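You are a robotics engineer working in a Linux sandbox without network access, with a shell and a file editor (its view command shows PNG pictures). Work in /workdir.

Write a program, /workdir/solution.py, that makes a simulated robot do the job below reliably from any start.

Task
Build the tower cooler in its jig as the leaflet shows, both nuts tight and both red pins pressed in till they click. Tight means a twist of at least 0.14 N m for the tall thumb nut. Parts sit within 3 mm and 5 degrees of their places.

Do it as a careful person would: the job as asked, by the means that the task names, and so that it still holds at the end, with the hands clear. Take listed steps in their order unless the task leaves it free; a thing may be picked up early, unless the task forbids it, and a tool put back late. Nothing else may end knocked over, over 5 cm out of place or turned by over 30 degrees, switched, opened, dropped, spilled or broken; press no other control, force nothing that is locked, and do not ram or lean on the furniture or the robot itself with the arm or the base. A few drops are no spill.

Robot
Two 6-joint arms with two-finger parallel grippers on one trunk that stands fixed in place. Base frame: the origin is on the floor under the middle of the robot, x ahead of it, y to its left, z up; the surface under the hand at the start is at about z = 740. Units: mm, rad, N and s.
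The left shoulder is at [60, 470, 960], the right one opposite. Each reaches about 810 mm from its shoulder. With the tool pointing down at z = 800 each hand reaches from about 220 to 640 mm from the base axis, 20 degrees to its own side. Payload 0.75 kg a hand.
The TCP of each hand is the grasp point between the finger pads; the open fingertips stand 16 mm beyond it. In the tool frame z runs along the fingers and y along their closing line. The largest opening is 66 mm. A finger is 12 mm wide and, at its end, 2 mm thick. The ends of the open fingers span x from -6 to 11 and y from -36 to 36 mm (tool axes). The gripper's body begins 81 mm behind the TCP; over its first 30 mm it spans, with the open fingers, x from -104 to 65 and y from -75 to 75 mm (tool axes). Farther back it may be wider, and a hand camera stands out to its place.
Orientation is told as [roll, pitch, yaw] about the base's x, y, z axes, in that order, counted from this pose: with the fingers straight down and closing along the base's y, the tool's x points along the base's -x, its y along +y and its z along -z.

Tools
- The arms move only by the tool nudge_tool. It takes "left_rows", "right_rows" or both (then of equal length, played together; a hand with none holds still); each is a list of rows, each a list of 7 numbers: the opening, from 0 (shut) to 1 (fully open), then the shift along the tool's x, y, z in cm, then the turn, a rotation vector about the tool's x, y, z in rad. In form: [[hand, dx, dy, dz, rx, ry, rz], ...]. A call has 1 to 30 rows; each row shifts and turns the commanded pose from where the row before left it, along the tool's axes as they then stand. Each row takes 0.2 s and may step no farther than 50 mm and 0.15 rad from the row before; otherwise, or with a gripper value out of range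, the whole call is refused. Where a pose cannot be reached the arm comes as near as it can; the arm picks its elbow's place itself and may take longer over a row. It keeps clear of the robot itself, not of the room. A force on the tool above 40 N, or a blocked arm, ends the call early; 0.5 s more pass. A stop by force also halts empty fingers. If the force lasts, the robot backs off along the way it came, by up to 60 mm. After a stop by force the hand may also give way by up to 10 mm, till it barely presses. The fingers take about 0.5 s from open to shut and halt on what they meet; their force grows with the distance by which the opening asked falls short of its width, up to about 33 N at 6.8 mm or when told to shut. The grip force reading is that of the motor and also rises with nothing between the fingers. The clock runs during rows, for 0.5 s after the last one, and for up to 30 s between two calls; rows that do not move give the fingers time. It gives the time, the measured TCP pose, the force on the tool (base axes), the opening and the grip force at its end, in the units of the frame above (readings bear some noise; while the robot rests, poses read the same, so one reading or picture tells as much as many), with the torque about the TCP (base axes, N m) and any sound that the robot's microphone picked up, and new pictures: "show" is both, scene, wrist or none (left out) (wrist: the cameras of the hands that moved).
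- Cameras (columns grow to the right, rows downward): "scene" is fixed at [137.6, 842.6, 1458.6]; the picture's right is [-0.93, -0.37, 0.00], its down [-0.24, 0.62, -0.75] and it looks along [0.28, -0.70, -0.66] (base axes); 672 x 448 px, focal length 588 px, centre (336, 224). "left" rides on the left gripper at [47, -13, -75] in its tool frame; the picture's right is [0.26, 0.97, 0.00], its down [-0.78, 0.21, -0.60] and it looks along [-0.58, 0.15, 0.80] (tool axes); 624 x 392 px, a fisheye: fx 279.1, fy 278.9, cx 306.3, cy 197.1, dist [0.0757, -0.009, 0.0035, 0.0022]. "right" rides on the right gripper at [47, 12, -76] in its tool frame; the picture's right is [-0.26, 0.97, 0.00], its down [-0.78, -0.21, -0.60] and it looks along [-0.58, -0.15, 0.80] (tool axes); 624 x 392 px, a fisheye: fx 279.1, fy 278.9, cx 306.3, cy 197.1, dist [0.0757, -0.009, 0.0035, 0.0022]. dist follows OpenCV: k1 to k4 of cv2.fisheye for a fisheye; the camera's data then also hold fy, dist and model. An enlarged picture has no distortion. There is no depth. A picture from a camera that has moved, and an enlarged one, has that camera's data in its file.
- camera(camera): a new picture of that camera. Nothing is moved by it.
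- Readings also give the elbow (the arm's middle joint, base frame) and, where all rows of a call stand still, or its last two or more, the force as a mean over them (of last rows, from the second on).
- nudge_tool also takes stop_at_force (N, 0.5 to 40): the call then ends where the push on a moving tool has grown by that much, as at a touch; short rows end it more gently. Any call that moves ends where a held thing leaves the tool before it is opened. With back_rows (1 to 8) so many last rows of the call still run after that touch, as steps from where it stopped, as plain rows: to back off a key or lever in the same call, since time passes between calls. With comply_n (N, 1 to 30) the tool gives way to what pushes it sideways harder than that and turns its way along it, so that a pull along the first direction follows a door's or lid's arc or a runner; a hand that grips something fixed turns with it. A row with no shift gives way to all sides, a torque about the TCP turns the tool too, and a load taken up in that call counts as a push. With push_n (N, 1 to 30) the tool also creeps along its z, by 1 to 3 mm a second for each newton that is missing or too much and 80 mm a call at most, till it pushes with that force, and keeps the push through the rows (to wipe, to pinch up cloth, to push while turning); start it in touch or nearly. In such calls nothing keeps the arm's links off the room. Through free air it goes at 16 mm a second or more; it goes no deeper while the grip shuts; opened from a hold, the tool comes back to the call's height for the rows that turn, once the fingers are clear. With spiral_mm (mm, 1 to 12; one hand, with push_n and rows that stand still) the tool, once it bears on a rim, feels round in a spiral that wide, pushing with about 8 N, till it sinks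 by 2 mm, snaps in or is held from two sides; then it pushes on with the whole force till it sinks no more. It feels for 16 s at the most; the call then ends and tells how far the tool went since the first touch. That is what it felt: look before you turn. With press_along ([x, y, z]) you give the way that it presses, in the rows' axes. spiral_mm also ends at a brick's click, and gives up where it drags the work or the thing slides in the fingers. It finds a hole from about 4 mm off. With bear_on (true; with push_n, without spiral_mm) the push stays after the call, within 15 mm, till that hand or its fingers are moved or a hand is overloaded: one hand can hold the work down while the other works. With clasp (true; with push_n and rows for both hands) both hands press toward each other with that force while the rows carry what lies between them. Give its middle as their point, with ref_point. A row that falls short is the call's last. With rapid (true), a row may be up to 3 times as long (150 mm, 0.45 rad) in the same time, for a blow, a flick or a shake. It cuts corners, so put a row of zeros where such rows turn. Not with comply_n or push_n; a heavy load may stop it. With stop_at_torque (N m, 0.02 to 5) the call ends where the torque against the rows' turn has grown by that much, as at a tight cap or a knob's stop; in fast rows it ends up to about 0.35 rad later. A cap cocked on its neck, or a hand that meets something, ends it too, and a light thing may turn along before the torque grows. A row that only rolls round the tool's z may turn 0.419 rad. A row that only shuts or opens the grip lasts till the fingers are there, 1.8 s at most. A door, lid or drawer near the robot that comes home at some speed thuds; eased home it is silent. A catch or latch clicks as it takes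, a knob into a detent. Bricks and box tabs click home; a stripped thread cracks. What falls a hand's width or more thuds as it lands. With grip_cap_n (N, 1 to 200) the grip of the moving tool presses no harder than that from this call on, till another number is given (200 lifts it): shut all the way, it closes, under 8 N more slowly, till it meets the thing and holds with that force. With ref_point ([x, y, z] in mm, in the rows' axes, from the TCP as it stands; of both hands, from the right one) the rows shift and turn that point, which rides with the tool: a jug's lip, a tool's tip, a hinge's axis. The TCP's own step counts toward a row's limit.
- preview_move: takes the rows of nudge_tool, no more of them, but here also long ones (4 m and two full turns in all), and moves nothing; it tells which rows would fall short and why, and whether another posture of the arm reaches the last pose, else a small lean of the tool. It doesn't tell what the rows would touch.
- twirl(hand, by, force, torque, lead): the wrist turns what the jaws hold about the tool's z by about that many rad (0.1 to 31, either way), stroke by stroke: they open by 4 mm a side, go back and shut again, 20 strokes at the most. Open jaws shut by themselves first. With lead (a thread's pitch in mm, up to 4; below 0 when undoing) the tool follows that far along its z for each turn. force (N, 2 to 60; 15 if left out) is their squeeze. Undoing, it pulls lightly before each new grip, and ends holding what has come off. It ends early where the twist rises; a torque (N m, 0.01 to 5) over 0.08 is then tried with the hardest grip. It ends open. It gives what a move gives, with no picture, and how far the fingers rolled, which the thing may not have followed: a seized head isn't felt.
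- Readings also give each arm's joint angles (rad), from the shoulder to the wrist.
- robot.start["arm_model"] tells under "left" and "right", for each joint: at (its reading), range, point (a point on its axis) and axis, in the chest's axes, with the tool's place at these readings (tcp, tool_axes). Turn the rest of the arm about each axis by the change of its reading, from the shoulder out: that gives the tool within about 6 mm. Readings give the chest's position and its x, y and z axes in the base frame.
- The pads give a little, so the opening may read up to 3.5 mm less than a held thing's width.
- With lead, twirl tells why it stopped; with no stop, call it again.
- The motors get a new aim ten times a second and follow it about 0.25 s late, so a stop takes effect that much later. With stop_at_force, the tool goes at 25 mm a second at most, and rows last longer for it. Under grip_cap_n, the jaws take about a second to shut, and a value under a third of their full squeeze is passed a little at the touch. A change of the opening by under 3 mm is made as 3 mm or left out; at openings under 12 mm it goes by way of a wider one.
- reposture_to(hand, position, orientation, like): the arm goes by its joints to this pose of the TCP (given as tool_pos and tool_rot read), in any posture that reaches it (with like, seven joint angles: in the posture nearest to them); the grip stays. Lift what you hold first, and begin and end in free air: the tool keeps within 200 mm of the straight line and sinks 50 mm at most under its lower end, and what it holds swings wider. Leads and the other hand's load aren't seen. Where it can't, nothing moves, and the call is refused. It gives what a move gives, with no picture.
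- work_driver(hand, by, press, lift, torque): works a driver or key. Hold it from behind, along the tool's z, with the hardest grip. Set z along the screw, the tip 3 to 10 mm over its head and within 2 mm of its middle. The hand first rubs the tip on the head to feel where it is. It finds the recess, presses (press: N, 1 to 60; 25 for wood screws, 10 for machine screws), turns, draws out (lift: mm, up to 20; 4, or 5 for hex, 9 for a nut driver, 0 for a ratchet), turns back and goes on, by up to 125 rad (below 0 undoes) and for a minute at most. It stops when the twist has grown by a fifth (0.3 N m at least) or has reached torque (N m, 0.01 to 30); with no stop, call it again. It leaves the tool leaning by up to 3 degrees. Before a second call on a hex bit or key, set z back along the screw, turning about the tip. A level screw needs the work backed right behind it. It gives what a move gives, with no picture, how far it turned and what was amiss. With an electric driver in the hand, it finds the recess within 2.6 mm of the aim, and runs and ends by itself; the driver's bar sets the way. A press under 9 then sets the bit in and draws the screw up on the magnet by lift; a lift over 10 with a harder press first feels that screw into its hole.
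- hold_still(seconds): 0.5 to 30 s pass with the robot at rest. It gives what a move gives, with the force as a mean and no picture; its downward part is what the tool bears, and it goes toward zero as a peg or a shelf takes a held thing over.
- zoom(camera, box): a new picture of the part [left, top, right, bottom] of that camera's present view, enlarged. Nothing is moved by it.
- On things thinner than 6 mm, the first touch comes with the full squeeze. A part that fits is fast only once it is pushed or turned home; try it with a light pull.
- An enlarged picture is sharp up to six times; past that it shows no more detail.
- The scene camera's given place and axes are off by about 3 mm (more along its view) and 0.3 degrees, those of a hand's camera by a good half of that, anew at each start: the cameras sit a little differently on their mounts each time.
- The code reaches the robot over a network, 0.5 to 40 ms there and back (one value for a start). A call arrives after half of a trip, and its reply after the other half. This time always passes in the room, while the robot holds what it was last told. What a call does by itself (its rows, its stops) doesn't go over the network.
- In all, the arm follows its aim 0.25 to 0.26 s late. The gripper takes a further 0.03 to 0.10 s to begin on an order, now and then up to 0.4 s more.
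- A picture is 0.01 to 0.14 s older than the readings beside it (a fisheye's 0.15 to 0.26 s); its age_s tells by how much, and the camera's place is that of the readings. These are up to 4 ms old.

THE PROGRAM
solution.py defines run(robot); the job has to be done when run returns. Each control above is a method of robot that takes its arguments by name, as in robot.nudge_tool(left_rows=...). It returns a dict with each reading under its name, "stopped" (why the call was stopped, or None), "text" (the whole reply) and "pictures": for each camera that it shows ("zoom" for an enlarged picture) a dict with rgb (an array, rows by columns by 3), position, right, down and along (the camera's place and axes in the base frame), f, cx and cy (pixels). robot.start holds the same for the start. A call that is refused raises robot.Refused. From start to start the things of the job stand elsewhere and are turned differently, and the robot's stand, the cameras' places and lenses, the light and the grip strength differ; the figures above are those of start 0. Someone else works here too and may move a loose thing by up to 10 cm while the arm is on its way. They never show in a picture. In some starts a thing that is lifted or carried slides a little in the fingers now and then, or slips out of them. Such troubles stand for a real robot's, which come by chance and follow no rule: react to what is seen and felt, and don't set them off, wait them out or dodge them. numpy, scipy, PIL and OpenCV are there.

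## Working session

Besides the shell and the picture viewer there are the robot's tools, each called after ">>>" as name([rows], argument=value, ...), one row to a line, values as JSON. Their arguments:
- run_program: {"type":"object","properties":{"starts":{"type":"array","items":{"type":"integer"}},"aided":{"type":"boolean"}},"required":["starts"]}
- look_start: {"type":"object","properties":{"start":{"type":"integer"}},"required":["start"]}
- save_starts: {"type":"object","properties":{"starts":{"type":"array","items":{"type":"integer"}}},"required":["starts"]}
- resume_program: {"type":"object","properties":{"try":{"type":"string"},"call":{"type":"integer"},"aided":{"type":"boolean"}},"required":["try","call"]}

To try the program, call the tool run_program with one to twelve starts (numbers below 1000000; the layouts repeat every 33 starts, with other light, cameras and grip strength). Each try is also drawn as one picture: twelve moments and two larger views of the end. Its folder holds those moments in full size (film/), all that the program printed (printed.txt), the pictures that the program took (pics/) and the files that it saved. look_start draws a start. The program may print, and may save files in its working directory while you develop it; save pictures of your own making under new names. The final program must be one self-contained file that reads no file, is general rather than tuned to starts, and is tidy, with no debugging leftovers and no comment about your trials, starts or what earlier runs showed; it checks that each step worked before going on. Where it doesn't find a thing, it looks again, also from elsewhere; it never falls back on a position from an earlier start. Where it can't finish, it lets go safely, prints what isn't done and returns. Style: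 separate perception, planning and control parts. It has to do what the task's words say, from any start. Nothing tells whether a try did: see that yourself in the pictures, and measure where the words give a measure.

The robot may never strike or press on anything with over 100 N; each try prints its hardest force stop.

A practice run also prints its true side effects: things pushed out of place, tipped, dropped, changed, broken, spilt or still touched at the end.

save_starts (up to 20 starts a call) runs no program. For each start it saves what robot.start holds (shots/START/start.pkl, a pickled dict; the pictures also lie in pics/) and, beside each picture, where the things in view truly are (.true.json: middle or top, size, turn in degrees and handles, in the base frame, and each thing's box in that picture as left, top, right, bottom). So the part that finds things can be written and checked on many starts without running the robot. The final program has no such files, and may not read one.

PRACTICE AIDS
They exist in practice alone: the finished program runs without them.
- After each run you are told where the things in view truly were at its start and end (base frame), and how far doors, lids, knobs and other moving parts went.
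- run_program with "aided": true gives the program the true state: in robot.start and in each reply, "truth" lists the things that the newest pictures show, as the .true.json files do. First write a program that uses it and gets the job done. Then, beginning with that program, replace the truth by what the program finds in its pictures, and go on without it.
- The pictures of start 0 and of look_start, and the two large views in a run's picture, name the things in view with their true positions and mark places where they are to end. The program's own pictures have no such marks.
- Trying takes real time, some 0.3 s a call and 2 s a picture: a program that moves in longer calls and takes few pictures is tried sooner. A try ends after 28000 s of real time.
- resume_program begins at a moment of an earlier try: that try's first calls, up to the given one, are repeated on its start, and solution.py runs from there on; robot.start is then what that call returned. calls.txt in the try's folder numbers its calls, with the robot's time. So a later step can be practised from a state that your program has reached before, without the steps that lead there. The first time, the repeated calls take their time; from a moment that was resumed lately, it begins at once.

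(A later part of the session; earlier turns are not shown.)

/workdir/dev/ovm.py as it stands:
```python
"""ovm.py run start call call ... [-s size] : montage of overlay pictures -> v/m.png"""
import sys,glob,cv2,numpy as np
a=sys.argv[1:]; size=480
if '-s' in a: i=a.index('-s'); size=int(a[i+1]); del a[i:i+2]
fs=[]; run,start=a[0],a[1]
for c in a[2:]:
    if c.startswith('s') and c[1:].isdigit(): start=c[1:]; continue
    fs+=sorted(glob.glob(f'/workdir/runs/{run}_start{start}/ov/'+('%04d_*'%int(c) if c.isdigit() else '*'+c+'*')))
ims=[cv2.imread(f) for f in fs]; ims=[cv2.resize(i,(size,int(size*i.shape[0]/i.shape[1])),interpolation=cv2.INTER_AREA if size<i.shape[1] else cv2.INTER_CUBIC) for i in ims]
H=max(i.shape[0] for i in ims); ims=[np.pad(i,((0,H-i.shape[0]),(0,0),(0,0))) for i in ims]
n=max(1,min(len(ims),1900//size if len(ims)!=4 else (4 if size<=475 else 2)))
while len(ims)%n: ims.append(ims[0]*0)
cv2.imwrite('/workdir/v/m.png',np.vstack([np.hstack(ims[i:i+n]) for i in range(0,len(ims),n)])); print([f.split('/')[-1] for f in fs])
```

```bash
cd /workdir; python3 - <<'E'
import pickle, numpy as np
np.set_printoptions(precision=1,suppress=True,linewidth=220)
for n,name,cmd,goal,rd,head,trail,F,T,load in pickle.load(open('/workdir/runs/035_start99/arm.pkl','rb')):
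    if 60<=n<=112: print(n,name[0],'rd',np.degrees(rd),'cmd-rd',np.degrees(cmd-rd),'trail',np.degrees(trail),F,load)
E
sed -n 64,72p runs/035_start99/calls.txt; python3 dev/ovm.py 035 99 69 73 91 99 104 109 -s 420
```

```text
60 r rd [ 51.8  28.8 115.6 -50.9  26.   93.9] cmd-rd [ 0.1 -0.  -0.8 -0.7 -0.1  0.5] trail [ 0.1 -0.1 -0.9 -0.1  0.1  0.1] [-2.1, -2.4, 2.2] None
61 r rd [ 51.3  30.1 115.  -52.   25.4  94.7] cmd-rd [ 0.1 -0.2 -0.6 -0.9 -0.1  0.7] trail [ 0.1 -0.1 -0.8 -0.4  0.   0.3] [-1.7, -2.0, 1.6] None
62 r rd [ 51.2  31.  114.3 -52.8  25.2  95.3] cmd-rd [ 0.1 -0.2 -0.3 -1.1 -0.3  1. ] trail [ 0.1 -0.1 -0.7 -0.6 -0.   0.5] [-2.7, -2.4, 3.7] None
63 r rd [ 51.2  31.1 114.2 -52.8  25.2  95.2] cmd-rd [ 0.1 -0.3  0.  -1.4 -0.4  1.3] trail [ 0.1 -0.1 -0.5 -0.8 -0.2  0.7] [-3.2, -2.6, 3.9] None
64 r rd [ 51.2  31.1 114.3 -53.2  25.1  95.9] cmd-rd [-0.  -0.4  0.2 -1.2 -0.5  0.9] trail [ 0.1 -0.2 -0.3 -1.1 -0.3  1. ] [-1.2, 0.3, 0.5] None
65 r rd [ 51.2  31.1 114.5 -54.2  24.8  96.4] cmd-rd [ 0.  -0.4  0.3 -0.3 -0.2  0.4] trail [ 0.  -0.3 -0.  -1.2 -0.4  0.9] [-0.6, 0.9, 2.5] None
66 r rd [ 51.2  31.1 114.7 -55.2  24.6  97.1] cmd-rd [-0.  -0.4  0.1  0.8 -0.1 -0.4] trail [ 0.  -0.3 -0.  -1.2 -0.4  0.9] [0.7, 3.5, 6.4] None
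67 r rd [ 51.1  28.  114.8 -48.6  26.7  90.4] cmd-rd [ 0.1 -3.  -0.  -0.   0.1  0. ] trail [ 0.  -2.8 -0.1  0.1  0.1 -0.1] [1.2, 1.9, -5.8] base
68 r rd [ 46.8  59.1  41.5  23.7  59.  -54.1] cmd-rd [-0.2 -0.7 -1.1  0.1  0.2  0.2] trail [-0.  -0.4 -0.5  0.1  0.1 -0.1] [-2.4, -2.8, -0.2] base
70 r rd [ 48.1  66.3  26.3  16.4  71.  -47.5] cmd-rd [ 0.2 -0.3 -2.3 -0.3  1.4  0.4] trail [ 0.1 -0.4 -0.6 -0.1  0.1  0.2] [-2.3, -3.2, -2.1] base
71 r rd [ 48.3  68.1  19.5  15.8  74.5 -46.4] cmd-rd [ 0.2  2.4 -4.1 -0.   1.7  0.4] trail [ 0.2 -0.4 -1.2 -0.2  0.6  0.2] [-6.5, -8.4, 0.2] base
72 r rd [ 48.3  68.   16.1  15.7  75.3 -46.4] cmd-rd [ 0.1 -0.8  1.9  0.4 -1.2 -0.4] trail [ 0.2 -3.3 -0.1  0.1 -0.2 -0.1] [-4.7, -4.8, -0.8] base
74 r rd [ 48.3  68.   20.3  15.8  73.1 -46.9] cmd-rd [ 0.1  4.  -5.5 -0.1  2.6  0.8] trail [ 0.1  0.6 -2.4 -0.1  1.   0.3] [-3.1, -2.9, -0.2] base
75 r rd [ 48.3  68.   20.3  15.7  73.2 -46.8] cmd-rd [ 0.1  1.3 -2.7  0.1  0.8  0.2] trail [ 0.1 -2.  -0.4 -0.1 -0.  -0.1] [-6.7, -7.8, -1.3] base
76 r rd [ 48.3  68.9  20.7  15.7  72.3 -46.9] cmd-rd [ 0.1  1.6 -4.   0.2  1.8  0.4] trail [ 0.1 -0.8 -1.5 -0.   0.3  0.1] [-0.3, -1.6, -1.7] base
77 r rd [ 48.3  68.5  19.5  15.9  73.3 -47.1] cmd-rd [ 0.1  2.8 -3.8  0.3  1.4  0.7] trail [ 0.1  0.  -2.6  0.3  1.   0.2] [-8.6, -9.3, -0.4] base
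78 r rd [ 48.4  68.6  22.5  16.   71.1 -46.9] cmd-rd [ 0.   3.7 -7.1  0.3  3.5  0.7] trail [ 0.1  1.  -3.1  0.3  1.1  0.5] [-0.6, -2.1, -0.2] base
79 r rd [ 48.4  68.8  22.   16.2  71.6 -47.1] cmd-rd [-0.   4.4 -8.3  0.1  3.9  1. ] trail [ 0.1  1.9 -4.9  0.3  2.2  0.6] [-8.4, -9.6, -1.8] base
80 r rd [ 48.4  69.   22.7  16.3  70.7 -47.7] cmd-rd [-0.1  5.1 -9.6 -0.1  4.7  1.6] trail [ 0.   2.8 -6.3  0.2  2.8  0.8] [-1.8, -1.8, 0.9] base
81 r rd [ 48.4  68.5  20.9  16.3  71.5 -47.1] cmd-rd [-0.1  4.7 -7.  -0.1  3.1  0.8] trail [ 0.   1.8 -6.2  0.2  2.7  0.8] [-7.6, -8.2, 1.5] base
82 r rd [ 48.3  67.7  19.   15.7  75.  -46.3] cmd-rd [-0.   4.9 -9.2 -0.1  4.4  1.3] trail [ 0.   1.8 -6.2  0.2  2.7  0.8] [-5.9, -6.8, 0.8] base
83 r rd [ 48.3  68.4  15.7  15.9  76.2 -46.2] cmd-rd [-0.   4.1 -7.4  0.   2.7  1.1] trail [ 0.   2.7 -7.6  0.2  1.4  0.5] [-2.8, -4.7, 0.6] base
84 r rd [ 48.4  67.9  17.   15.2  77.  -45.5] cmd-rd [-0.1  3.2 -8.6  0.2  3.8  0.8] trail [ 0.   2.7 -7.6  0.2  1.4  0.5] [-0.3, 0.2, -1.3] base
85 r rd [ 48.4  68.3  21.1  16.   75.  -46. ] cmd-rd [ -0.2   3.4 -13.4   0.    6.3   1.6] trail [-0.1  2.7 -8.1  0.4  3.1  1. ] [0.4, 1.1, -3.8] base
86 r rd [ 48.4  68.   15.7  16.   77.6 -45.7] cmd-rd [ -0.2   4.4 -10.3  -0.2   4.7   1.4] trail [ -0.1   2.9 -10.5   0.2   4.4   1.3] [-1.0, -1.4, -2.0] base
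87 r rd [ 48.3  67.9  16.2  16.1  77.  -45.8] cmd-rd [-0.1  0.2  0.   0.1 -0.5  0.2] trail [-0.1  2.4 -8.4  0.2  3.4  1.2] [-3.3, -3.9, -0.3] base
88 r rd [ 48.3  67.8  19.4  16.1  74.2 -46.3] cmd-rd [-0.1  1.3 -3.2  0.1  1.5  0.5] trail [-0.1  2.8 -8.4  0.2  3.3  1.2] [-5.3, -5.7, -0.7] base
89 r rd [ 48.2  68.4  20.4  16.   74.4 -46.3] cmd-rd [-0.1  4.9 -7.  -0.1  3.2  0.9] trail [-0.1  2.1 -2.5  0.1  1.4  0.6] [-3.7, -4.1, 0.2] base
90 r rd [ 48.3  68.   21.1  16.   73.4 -46.6] cmd-rd [-0.   6.8 -9.8 -0.2  4.2  1.3] trail [-0.1  3.1 -4.5 -0.   1.9  0.8] [-6.1, -7.2, 0.9] base
92 r rd [ 48.3  68.   21.1  15.9  73.4 -46.5] cmd-rd [ -0.    8.5 -10.    0.2   4.5   1.4] trail [-0.1  4.5 -4.8  0.2  3.   1.1] [-5.9, -6.2, 1.5] base
95 r rd [ 48.3  68.3  23.5  15.5  75.8 -46.2] cmd-rd [ 0.  -8.   1.   0.2 -0.3  0.3] trail [ 0.1 -3.3 -0.1 -0.1  0.1  0.1] [-5.7, -5.7, -2.4] base
98 r rd [ 48.5  66.6  26.8  15.1  78.  -46.1] cmd-rd [-0.  -5.8 -2.3 -0.1  1.3  0.7] trail [ 0.1 -3.2 -0.1 -0.1  0.1  0.1] [8.5, 10.3, -6.4] base
100 r rd [ 48.4  66.1  26.   14.8  81.8 -45.4] cmd-rd [-32.3 -17.9  44.8  -5.6 -50.5  30.6] trail [-0.1 -0.4 -0.1  0.1 -0.2 -0.1] [-5.4, -5.9, -2.8] base
103 r rd [ 48.6  65.1  23.2  14.6  86.5 -44.5] cmd-rd [-0.  -4.4  0.8  0.  -0.7 -0. ] trail [ 0.1 -3.1 -0.6 -0.1  0.1  0.1] [6.3, 7.1, -5.0] base
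105 r rd [ 46.4  64.4  27.5  14.8  92.4 -52.6] cmd-rd [-32.1 -17.9  47.2   3.  -11.3 -99.3] trail [-0.1 -0.3 -0.1  0.1 -0.2 -0.1] [0.0, 1.7, -3.6] base
108 r rd [ 46.4  64.1  22.   14.5  97.9 -51.3] cmd-rd [ 0.1 -3.5  2.1  0.2 -1.2 -0.3] trail [ 0.1 -2.9 -0.6  0.1  0.1  0.1] [3.7, 3.5, -3.5] base
110 r rd [  37.7   46.6   75.8   17.8   80.3 -151.4] cmd-rd [-0.2 -0.6  0.   0.4  0.2 -0. ] trail [-0.1 -0.3 -0.1  0.1 -0.2 -0.1] [0.9, 1.2, -2.7] base
111 r rd [  37.6   47.7   75.8   17.9   80.1 -151.5] cmd-rd [-0.1 -0.8  0.1  0.3 -0.3 -0.2] trail [-0.1 -0.4 -0.1  0.2 -0.  -0.1] [-2.1, -1.4, -1.2] base
112 r rd [  37.6   48.4   75.9   18.1   79.  -151.8] cmd-rd [-0.  -0.7  0.   0.3 -0.1 -0.1] trail [-0.1 -0.5  0.   0.3 -0.1 -0.1] [-1.6, -1.7, -1.2] base
64 133.9 s nudge_tool
65 134.6 s nudge_tool
66 136.1 s nudge_tool
67 137.1 s nudge_tool
68 140.9 s nudge_tool
69 140.9 s zoom
70 142.2 s nudge_tool
71 142.9 s nudge_tool
72 143.6 s nudge_tool
['0069_over0.jpg', '0073_over1.jpg', '0091_over2.jpg']
```

View /workdir/v/m.png

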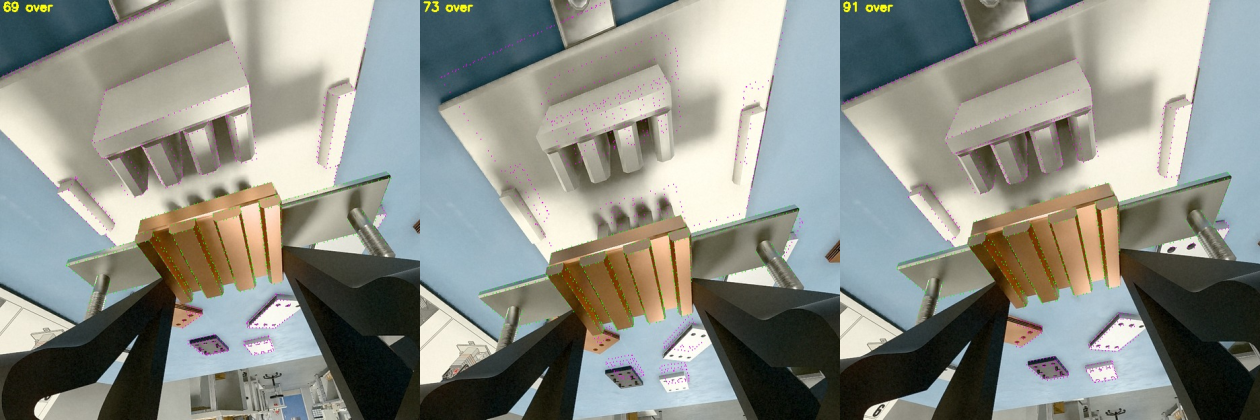

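```bash
cd /workdir; python3 - <<'E'
import pickle, numpy as np, glob
np.set_printoptions(precision=1,suppress=True,linewidth=220)
out=[]
for f in sorted(glob.glob('/workdir/runs/03[0-5]*/arm.pkl')):
    A=pickle.load(open(f,'rb')); 
    if not A: continue
    g=np.degrees([a[3] for a in A]); c=np.degrees([a[2] for a in A]); r=np.degrees([a[4] for a in A]); n=[a[0] for a in A]
    i=g[:,2].argmin(); j=g[:,1].argmax(); k=np.abs(g-r)[:,1:3].max(1).argmax()
    out.append((g[i,2],f.split('/')[-2],'min j3 goal %.1f cmd %.1f @%d %s'%(g[i,2],c[:,2].min(),n[i],A[i][-1]),'max j2 %.1f cmd %.1f @%d'%(g[j,1],c[:,1].max(),n[j]),'j5 max %.0f min %.0f'%(c[:,4].max(),c[:,4].min())))
for o in sorted(out)[:22]: print(*o[1:])
E
L(){ echo "== $1 $2-$3"; grep -v "  at \|blob\|plate \|centre\|EXTRA.*stopped" runs/035_start$1/log.txt | awk -F'[][ ]' -v a=$2 -v b=$3 '$2>=a && $2<=b' | cut -c1-230; }; L 100 788 866 | grep -v "jig fit"; L 102 772 783
```

```text
035_start99 min j3 goal 15.9 cmd 5.4 @82 base max j2 72.0 cmd 76.5 @92 j5 max 100 min 17
034_start71 min j3 goal 24.7 cmd 24.1 @233 None max j2 66.9 cmd 66.3 @365 j5 max 128 min 19
032_start8 min j3 goal 26.5 cmd 25.9 @193 None max j2 69.2 cmd 68.7 @122 j5 max 91 min 11
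035_start115 min j3 goal 29.3 cmd 28.7 @1017 fan max j2 68.1 cmd 66.6 @66 j5 max 99 min 21
034_start82 min j3 goal 30.3 cmd 29.7 @763 fan max j2 67.0 cmd 66.0 @65 j5 max 96 min 21
030_start8 min j3 goal 31.0 cmd 30.4 @535 copper pack max j2 62.3 cmd 61.8 @246 j5 max 102 min 18
034_start173 min j3 goal 31.4 cmd 30.8 @554 copper pack max j2 67.7 cmd 67.6 @818 j5 max 95 min 27
031_start8 min j3 goal 31.7 cmd 31.0 @681 aluminium pack max j2 69.1 cmd 68.5 @89 j5 max 101 min 10
035_start102 min j3 goal 32.0 cmd 31.3 @741 cover max j2 64.2 cmd 64.1 @330 j5 max 104 min 25
031_start41 min j3 goal 32.4 cmd 31.8 @623 None max j2 68.4 cmd 68.0 @282 j5 max 107 min 22
031_start49 min j3 goal 32.8 cmd 30.6 @754 None max j2 67.4 cmd 66.9 @65 j5 max 101 min 21
032_start41 min j3 goal 32.9 cmd 32.8 @51 None max j2 70.7 cmd 70.7 @51 j5 max 92 min 13
034_start81 min j3 goal 33.0 cmd 32.4 @663 aluminium pack max j2 64.6 cmd 64.5 @44 j5 max 108 min 22
031_start39 min j3 goal 33.1 cmd 32.5 @878 None max j2 62.5 cmd 62.3 @919 j5 max 106 min 20
030_start15 min j3 goal 33.5 cmd 32.9 @1046 None max j2 66.7 cmd 66.2 @44 j5 max 106 min 20
030_start14 min j3 goal 33.7 cmd 33.1 @532 aluminium pack max j2 67.7 cmd 67.7 @598 j5 max 102 min 31
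034_start67 min j3 goal 33.9 cmd 33.3 @619 aluminium pack max j2 67.9 cmd 67.8 @44 j5 max 98 min 14
031_start43 min j3 goal 34.1 cmd 33.4 @798 aluminium pack max j2 67.7 cmd 67.2 @351 j5 max 107 min 20
033_start74 min j3 goal 34.4 cmd 34.5 @52 None max j2 70.7 cmd 71.2 @52 j5 max 92 min 15
030_start0 min j3 goal 35.1 cmd 34.2 @307 None max j2 69.3 cmd 69.0 @307 j5 max 101 min 18
035_start105 min j3 goal 35.1 cmd 34.5 @837 None max j2 62.8 cmd 62.6 @872 j5 max 106 min 21
030_start19 min j3 goal 35.2 cmd 34.4 @695 aluminium pack max j2 67.2 cmd 67.1 @794 j5 max 107 min 27
== 100 788-866
[788 1067]   eased [-1.39  1.45  9.34] 14.1
[791 1070]   eased [-0.    1.26  7.04] 14.7
[792 1071]   eased [ 3.2   1.5  12.04] 19.2
[793 1071] load fit 0.53 500 [ 0.2 -0.2  0.2 -0.9  0.1  0.3]
[793 1071]   guide 0.91 88 [ 0.93  0.44 -0.4 ]
[794 1072]   eased [ 3.27  2.28 16.27] 25.1
[795 1073]   eased [ 3.65  2.34 18.99] 31.6
[796 1074]   eased [ 4.28  2.68 19.56] 33.7
[797 1075]   eased [ 4.19  2.55 20.03] 33.9
[798 1076] STOPPED nudge_tool stopped in row 1 (right hand): the force on the tool passed its limit at 48 N (the readings are from after the stop); the commanded pose is now the measured one
[799 1076] TROUBLE Mishap('the right arm was stopped: stopped in row 1 (right hand): the force on the tool passed its limit at 48 N (the readings are from after the stop); the commanded pose is now the measured one') 
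[802 1078] widely 0.36 0.44
[802 1078] load fit 0.44 500 [  6.3  -0.2  -0.2  -0.5 -12.9   0.5]
[804 1083]   eased [-0.03 -0.05  1.51] 1.3
[805 1084]   eased [-0.09 -0.04  0.2 ] 1.6
[806 1084]   eased [-0.18  0.31  0.8 ] 0.8
[807 1085]   eased [-0.32  0.49 -0.29] 1.5
[808 1086]   eased [0.03 1.05 2.7 ] 3.8
[812 1094] seated fit 0.66 500 [-0.9  0.6 -1.6 -0.2  2.   0. ]
[812 1094] MOVE fan [475.24  66.39 780.75] right direct 2.5 lean 28.0 28.0
[814 1101] pick fit fan 0.08 500 [0. 0. 0. 0. 0. 0.]
[814 1101] TROUBLE Misplaced('the fan is not where it was') 
[823 1120] examined [412.95 143.07 748.  ] [(fan, np.float64(0.48), array([439.44,  42.65, 750.14]), array([ 0.96, -0.  ,  0.29]))]
[829 1146] examined [430.32  60.42 748.  ] [(fan, np.float64(1.21), array([447.51,  40.02, 756.65]), array([-1., -0., -0.]))]
[831 1170] seated fit 0.67 496 [-0.5 -1.5 -1.6 -0.2  1.9 -0.2]
[831 1170] MOVE fan [449.28  39.88 756.65] left relay 10.5 [349.41   2.35 747.4 ] lean 7.0 90.0
[833 1178] pick fit fan 0.68 500 [ 0.1  2.6  1.3 -0.2  0.  -0. ]
[835 1180]   eased [-3.12 -1.04 -1.04] 0.3
[836 1180]   eased [-2.31 -1.24  0.07] 1.5
[837 1181]   eased [-1.01 -1.02 -1.22] 0.7
[838 1182]   eased [ 0.46 -0.47  0.22] 0.3
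[839 1183] gripped 2.4 33.3 [-0.9  0.1 -0.1  0.2 -0.1 -0.2]
[841 1184] load fit 0.62 500 [-0.5 -0.3 -0.   0.2  0.4  0.3]
[843 1190]   eased [-1.89  0.81 -5.03] -0.1
[844 1191]   eased [-2.49  1.61 -4.23] 0.3
[845 1192]   eased [-2.19  1.41 -1.83] 1.7
[846 1192]   eased [-0.69 -0.39  1.38] 4.6
[848 1195] MOVE fan [364.36  39.59 756.65] left relay 5.9 [311.45  46.46 740.  ] lean 48.0 42.0
[850 1199] pick fit fan 0.61 500 [ 0.  -2.3 -4.2 -0.1 -0.1  0. ]
[852 1200]   eased [ 0.08 -2.01  0.66] 1.9
[853 1201]   eased [-0.04 -0.5  -0.29] 1.8
[854 1202]   eased [1.36 1.31 1.09] 5.4
[855 1203]   eased [4.48 3.14 4.23] 12.5
[856 1204]   eased [-0.1  -0.5   2.19] -3.6
[857 1205] TROUBLE Misplaced('the fan is not where it was') 
[865 1217] examined [367.24  71.1  748.  ] [(fan, np.float64(1.14), array([364.09,  38.09, 756.65]), array([-1.,  0., -0.]))]
== 102 772-783
[772 1040]   eased [0.42 1.72 0.63] 6.6
[773 1041]   eased [0.5  1.52 5.43] 9.4
[774 1041] load fit 0.48 490 [-0.1 -0.1  0.1 -0.   0.3  0. ]
[774 1041] jig fit 0.74 54 [407.62 101.14 739.85]
[774 1041]   guide 0.78 500 [-0.16 -0.4  -0.1 ]
[775 1042]   eased [2.63 1.05 8.87] 14.3
[776 1043]   eased [ 4.13  0.96 11.55] 15.7
[777 1044]   eased [ 5.34  0.78 12.03] 20.5
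[778 1044]   eased [ 5.95  0.49 12.5 ] 20.9
[779 1045]   eased [ 6.25  0.4  13.1 ] 26.5
[780 1046]   eased [ 6.34  0.5  13.69] 30.4
[781 1047] STOPPED nudge_tool stopped in row 1 (left hand): the force on the tool passed its limit at 41 N (the readings are from after the stop); the commanded pose is now the measured one
[782 1048] TROUBLE Mishap('the left arm was stopped: stopped in row 1 (left hand): the force on the tool passed its limit at 41 N (the readings are from after the stop); the commanded pose is now the measured one') 
```

```bash
cd /workdir; L(){ echo "== $1 $2-$3"; grep -v "blob\|plate \|centre\|EXTRA.*stopped" runs/035_start$1/log.txt | awk -F'[][ ]' -v a=$2 -v b=$3 '$2>=a && $2<=b' | cut -c1-200; }; L 100 755 792 | grep -v "jig fit"; L 102 735 775 | grep -v "jig fit"; python3 dev/ovm.py 035 100 $(ls runs/035_start100/ov | grep over | cut -c1-4 | awk '$1>=760 && $1<=795' | sed 's/^0*//') s102 $(ls runs/035_start102/ov | grep over | cut -c1-4 | awk '$1>=738 && $1<=780'| sed 's/^0*//') -s 470
```

```text
== 100 755-792
[755 1031]   eased [0.05 0.34 0.22] 2.0
[756 1031]   eased [-0.06 -0.36  0.97] 1.4
[756 1031]   at [-0.07 -0.46 13.97] [-0.07  0.01  0.08] [ 0.4 -0.3  1.4] 5.8
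[757 1032]   eased [ 0.68 -0.07  1.26] 1.1
[757 1032]   at [ 0.84 -0.    9.76] [ 0.04 -0.11  0.03] [0.4 0.  1.1] 5.8
[758 1033]   eased [ 0.01 -0.55  0.74] 0.2
[758 1033]   at [ 0.17 -0.5   4.74] [ 0.04 -0.11 -0.02] [1.3 1.7 0.2] 5.8
[759 1034]   eased [ 0.13 -0.55  1.13] 0.6
[759 1034]   at [ 0.3  -0.5   0.63] [ 0.03 -0.11 -0.05] [0.7 1.9 0.6] 5.8
[760 1035]   eased [ 0.85 -0.35  1.12] 8.4
[760 1035]   at [ 1.11 -0.31 -2.38] [ 0.03 -0.18  0.04] [1.4 1.3 8.4] 5.8
[760 1035]   at [ 1.11 -0.31 -2.38] [ 0.03 -0.18  0.04] [1.4 1.3 8.4] 5.8
[763 1037] seated fit 0.59 500 [-0.9  0.1 -1.   0.   0.2 -0.4]
[764 1037] CHECKPOINT 16 call 764 cpu 121 wall 1607
[764 1037] MOVE fan [ 697.26 -501.83  780.72] right direct 1.8 lean 21.0 21.0
[766 1042] pick fit fan 0.66 500 [-0.   1.  -0.  -0.   0.1 -0.3]
[768 1044]   eased [2.91 0.06 2.05] 0.9
[769 1044]   eased [ 0.39 -0.94  0.83] 1.1
[770 1045]   eased [-0.11 -0.65 -0.46] 1.5
[771 1046]   eased [-0.45 -0.86  0.16] 1.2
[772 1047] gripped 26.9 33.1 [-1.5 -0.6 -0.1  0.  -0.3  0.2]
[775 1052] load fit 0.47 500 [-0.  -0.2  0.7  0.5 -0.3  0.7]
[775 1052]   guide 0.95 83 [-0.5   0.13 -0.2 ]
[777 1055]   eased [ 0.14 -3.45 -2.14] 0.1
[778 1055]   eased [ 0.92 -1.23  0.06] 0.5
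[779 1055] load fit 0.52 500 [-0.2  0.1  0.1  0.2  0.4 -0.1]
[779 1055]   guide 0.88 99 [-0.57  0.16 -0.28]
[780 1057]   eased [-0.28 -0.74 -0.9 ] 0.3
[781 1058]   eased [-0.15  0.26  1.01] 0.9
[781 1058]   at [-0.23  0.45 14.01] [-0.15 -0.06 -0.17] [-1.8 -0.5  0.9] 26.9
[782 1058]   eased [0.27 0.34 0.92] 0.6
[782 1058]   at [0.05 0.18 9.4 ] [ 0.12 -0.15  0.11] [-1.1 -0.4  0.6] 26.9
[783 1059]   eased [0.92 0.59 3.11] 2.1
[783 1059]   at [1.06 0.6  7.12] [0.01 0.09 0.12] [0.2 0.1 2.1] 26.9
[784 1060]   eased [1.88 1.64 6.98] 5.9
[784 1060]   at [2.64 2.04 6.55] [-0.26  0.5   0.15] [-1.1 -0.8  5.9] 26.9
[785 1063] rubbed 2
[785 1063]   at [1.12 1.11 5.83] [0.11 0.56 0.39] [-0.5  0.2  7.5] 26.9
[786 1064]   eased [ 1.54  1.96 11.4 ] 16.4
[786 1064]   at [3.09 2.47 5.78] [-0.31  1.03  0.3 ] [-5.  -2.7 16.4] 26.9
[787 1067] rubbed 3
[787 1067]   at [-1.11  1.    4.53] [0.01 0.4  0.36] [-1.5 -1.5  5.5] 26.9
[788 1067]   eased [-1.39  1.45  9.34] 14.1
[788 1067]   at [-0.6   1.73  4.35] [-0.15  0.52  0.42] [-6.1 -3.4 14.1] 26.9
[791 1070]   eased [-0.    1.26  7.04] 14.7
[792 1071]   eased [ 3.2   1.5  12.04] 19.2
== 102 735-775
[735 1001]   eased [-1.41  0.64 -0.35] 1.2
[736 1002]   eased [-0.23  0.21  0.43] 1.3
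[737 1002]   eased [1.81 0.41 0.81] 1.7
[738 1003]   eased [1.3  0.07 3.08] 1.9
[739 1005] gripped 49.2 33.1 [ 2.6 -0.1 -2.1 -0.6  0.4 -0.1]
[742 1009] load fit 0.79 500 [-0.2 -0.6  0.5 -0.7 -0.1 -0.2]
[742 1009]   guide 0.87 15 [-1.15 -0.4  -0.48]
[742 1009]   guide 0.71 14 [-1.4  -0.44 -0.09]
[742 1009]   guide 0.56 14 [-1.34 -0.28  0.33]
[744 1011]   eased [-0.08 -0.34 -2.06] -0.2
[745 1012]   eased [ 0.09 -0.22 -1.07] 1.2
[746 1012] load fit 0.83 500 [ 0.1 -0.1  0.1 -0.3 -0.3 -0.1]
[746 1012]   guide 0.0 0 [-1.05 -0.34 -0.45]
[746 1012]   guide 0.0 0 [-1.34 -0.39 -0.07]
[746 1012]   guide 0.0 0 [-1.35 -0.27  0.34]
[747 1013]   eased [-0.5   0.17 -1.52] -1.3
[748 1014]   eased [-1.91  0.09 -1.36] 0.8
[748 1014]   at [-1.97  0.1  21.2 ] [-0.01 -0.15  0.05] [ 0.2 -1.8  0.8] 49.2
[749 1015]   eased [-2.32  0.48 -1.35] 1.0
[749 1015]   at [-2.41  0.53 20.21] [-0.11 -0.26 -0.15] [-0.3  0.5  1. ] 49.2
[750 1015]   eased [-1.71 -0.1  -2.07] -0.3
[750 1015]   at [-1.76 -0.05 18.69] [-0.12 -0.15 -0.17] [-1.7  2.1 -0.3] 49.2
[751 1016]   eased [-0.6  -0.98  0.6 ] 1.2
[751 1016]   at [-0.58 -1.04 16.85] [ 0.16  0.04 -0.25] [ 0.8 -0.9  1.2] 49.2
[752 1017]   eased [-0.1  -1.27  0.5 ] 1.8
[752 1017]   at [-0.08 -1.28 12.25] [ 0.05  0.03 -0.23] [0.5 0.3 1.8] 49.2
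[753 1018]   eased [ 0.88 -0.45  0.88] 1.3
[753 1018]   at [ 0.94 -0.45  8.13] [-0.02  0.15 -0.11] [ 1.2 -0.1  1.3] 49.2
[754 1018]   eased [ 0.98 -0.34  0.18] 1.5
[754 1018]   at [ 1.03 -0.35  2.92] [ 0.02  0.16 -0.01] [ 0.8 -0.3  1.5] 49.2
[755 1019]   eased [ 0.77 -0.22  0.45] 3.1
[755 1019]   at [ 0.87 -0.23  0.2 ] [ 0.01  0.28 -0.02] [ 0.8 -1.2  3.1] 49.2
[755 1019]   at [ 0.87 -0.23  0.2 ] [ 0.01  0.28 -0.02] [ 0.8 -1.2  3.1] 49.2
[758 1022] seated fit 0.84 500 [ 0.9  0.5 -0.6 -0.5 -0.4 -0.1]
[759 1022] CHECKPOINT 15 call 759 cpu 107 wall 1525
[759 1022] MOVE fan [248.65  37.46 780.66] left direct 1.0 lean 0.0 0.0
[761 1026] pick fit fan 0.56 500 [-0.3  1.6 -0.2  0.  -0.1 -1.1]
[763 1027]   eased [ 0.35 -0.56  1.19] 1.6
[764 1028]   eased [-0.26  0.53  0.59] 1.3
[765 1029]   eased [0.33 0.12 0.53] 1.0
[766 1030]   eased [-0.11 -0.06  0.18] 0.8
[767 1030] gripped 26.9 33.2 [-0.4 -0.2  0.6  0.   0.1 -0. ]
[770 1038] load fit 0.48 495 [-0.8 -0.7  0.8 -0.6  2.1  0.1]
[770 1038]   guide 0.77 500 [-0.22 -0.24 -0.07]
[772 1040]   eased [0.42 1.72 0.63] 6.6
[773 1041]   eased [0.5  1.52 5.43] 9.4
[774 1041] load fit 0.48 490 [-0.1 -0.1  0.1 -0.   0.3  0. ]
[774 1041]   guide 0.78 500 [-0.16 -0.4  -0.1 ]
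[775 1042]   eased [2.63 1.05 8.87] 14.3
['0775_over2.jpg', '0779_over3.jpg', '0793_over4.jpg', '0742_over1.jpg', '0746_over2.jpg', '0770_over5.jpg', '0774_over6.jpg']
```

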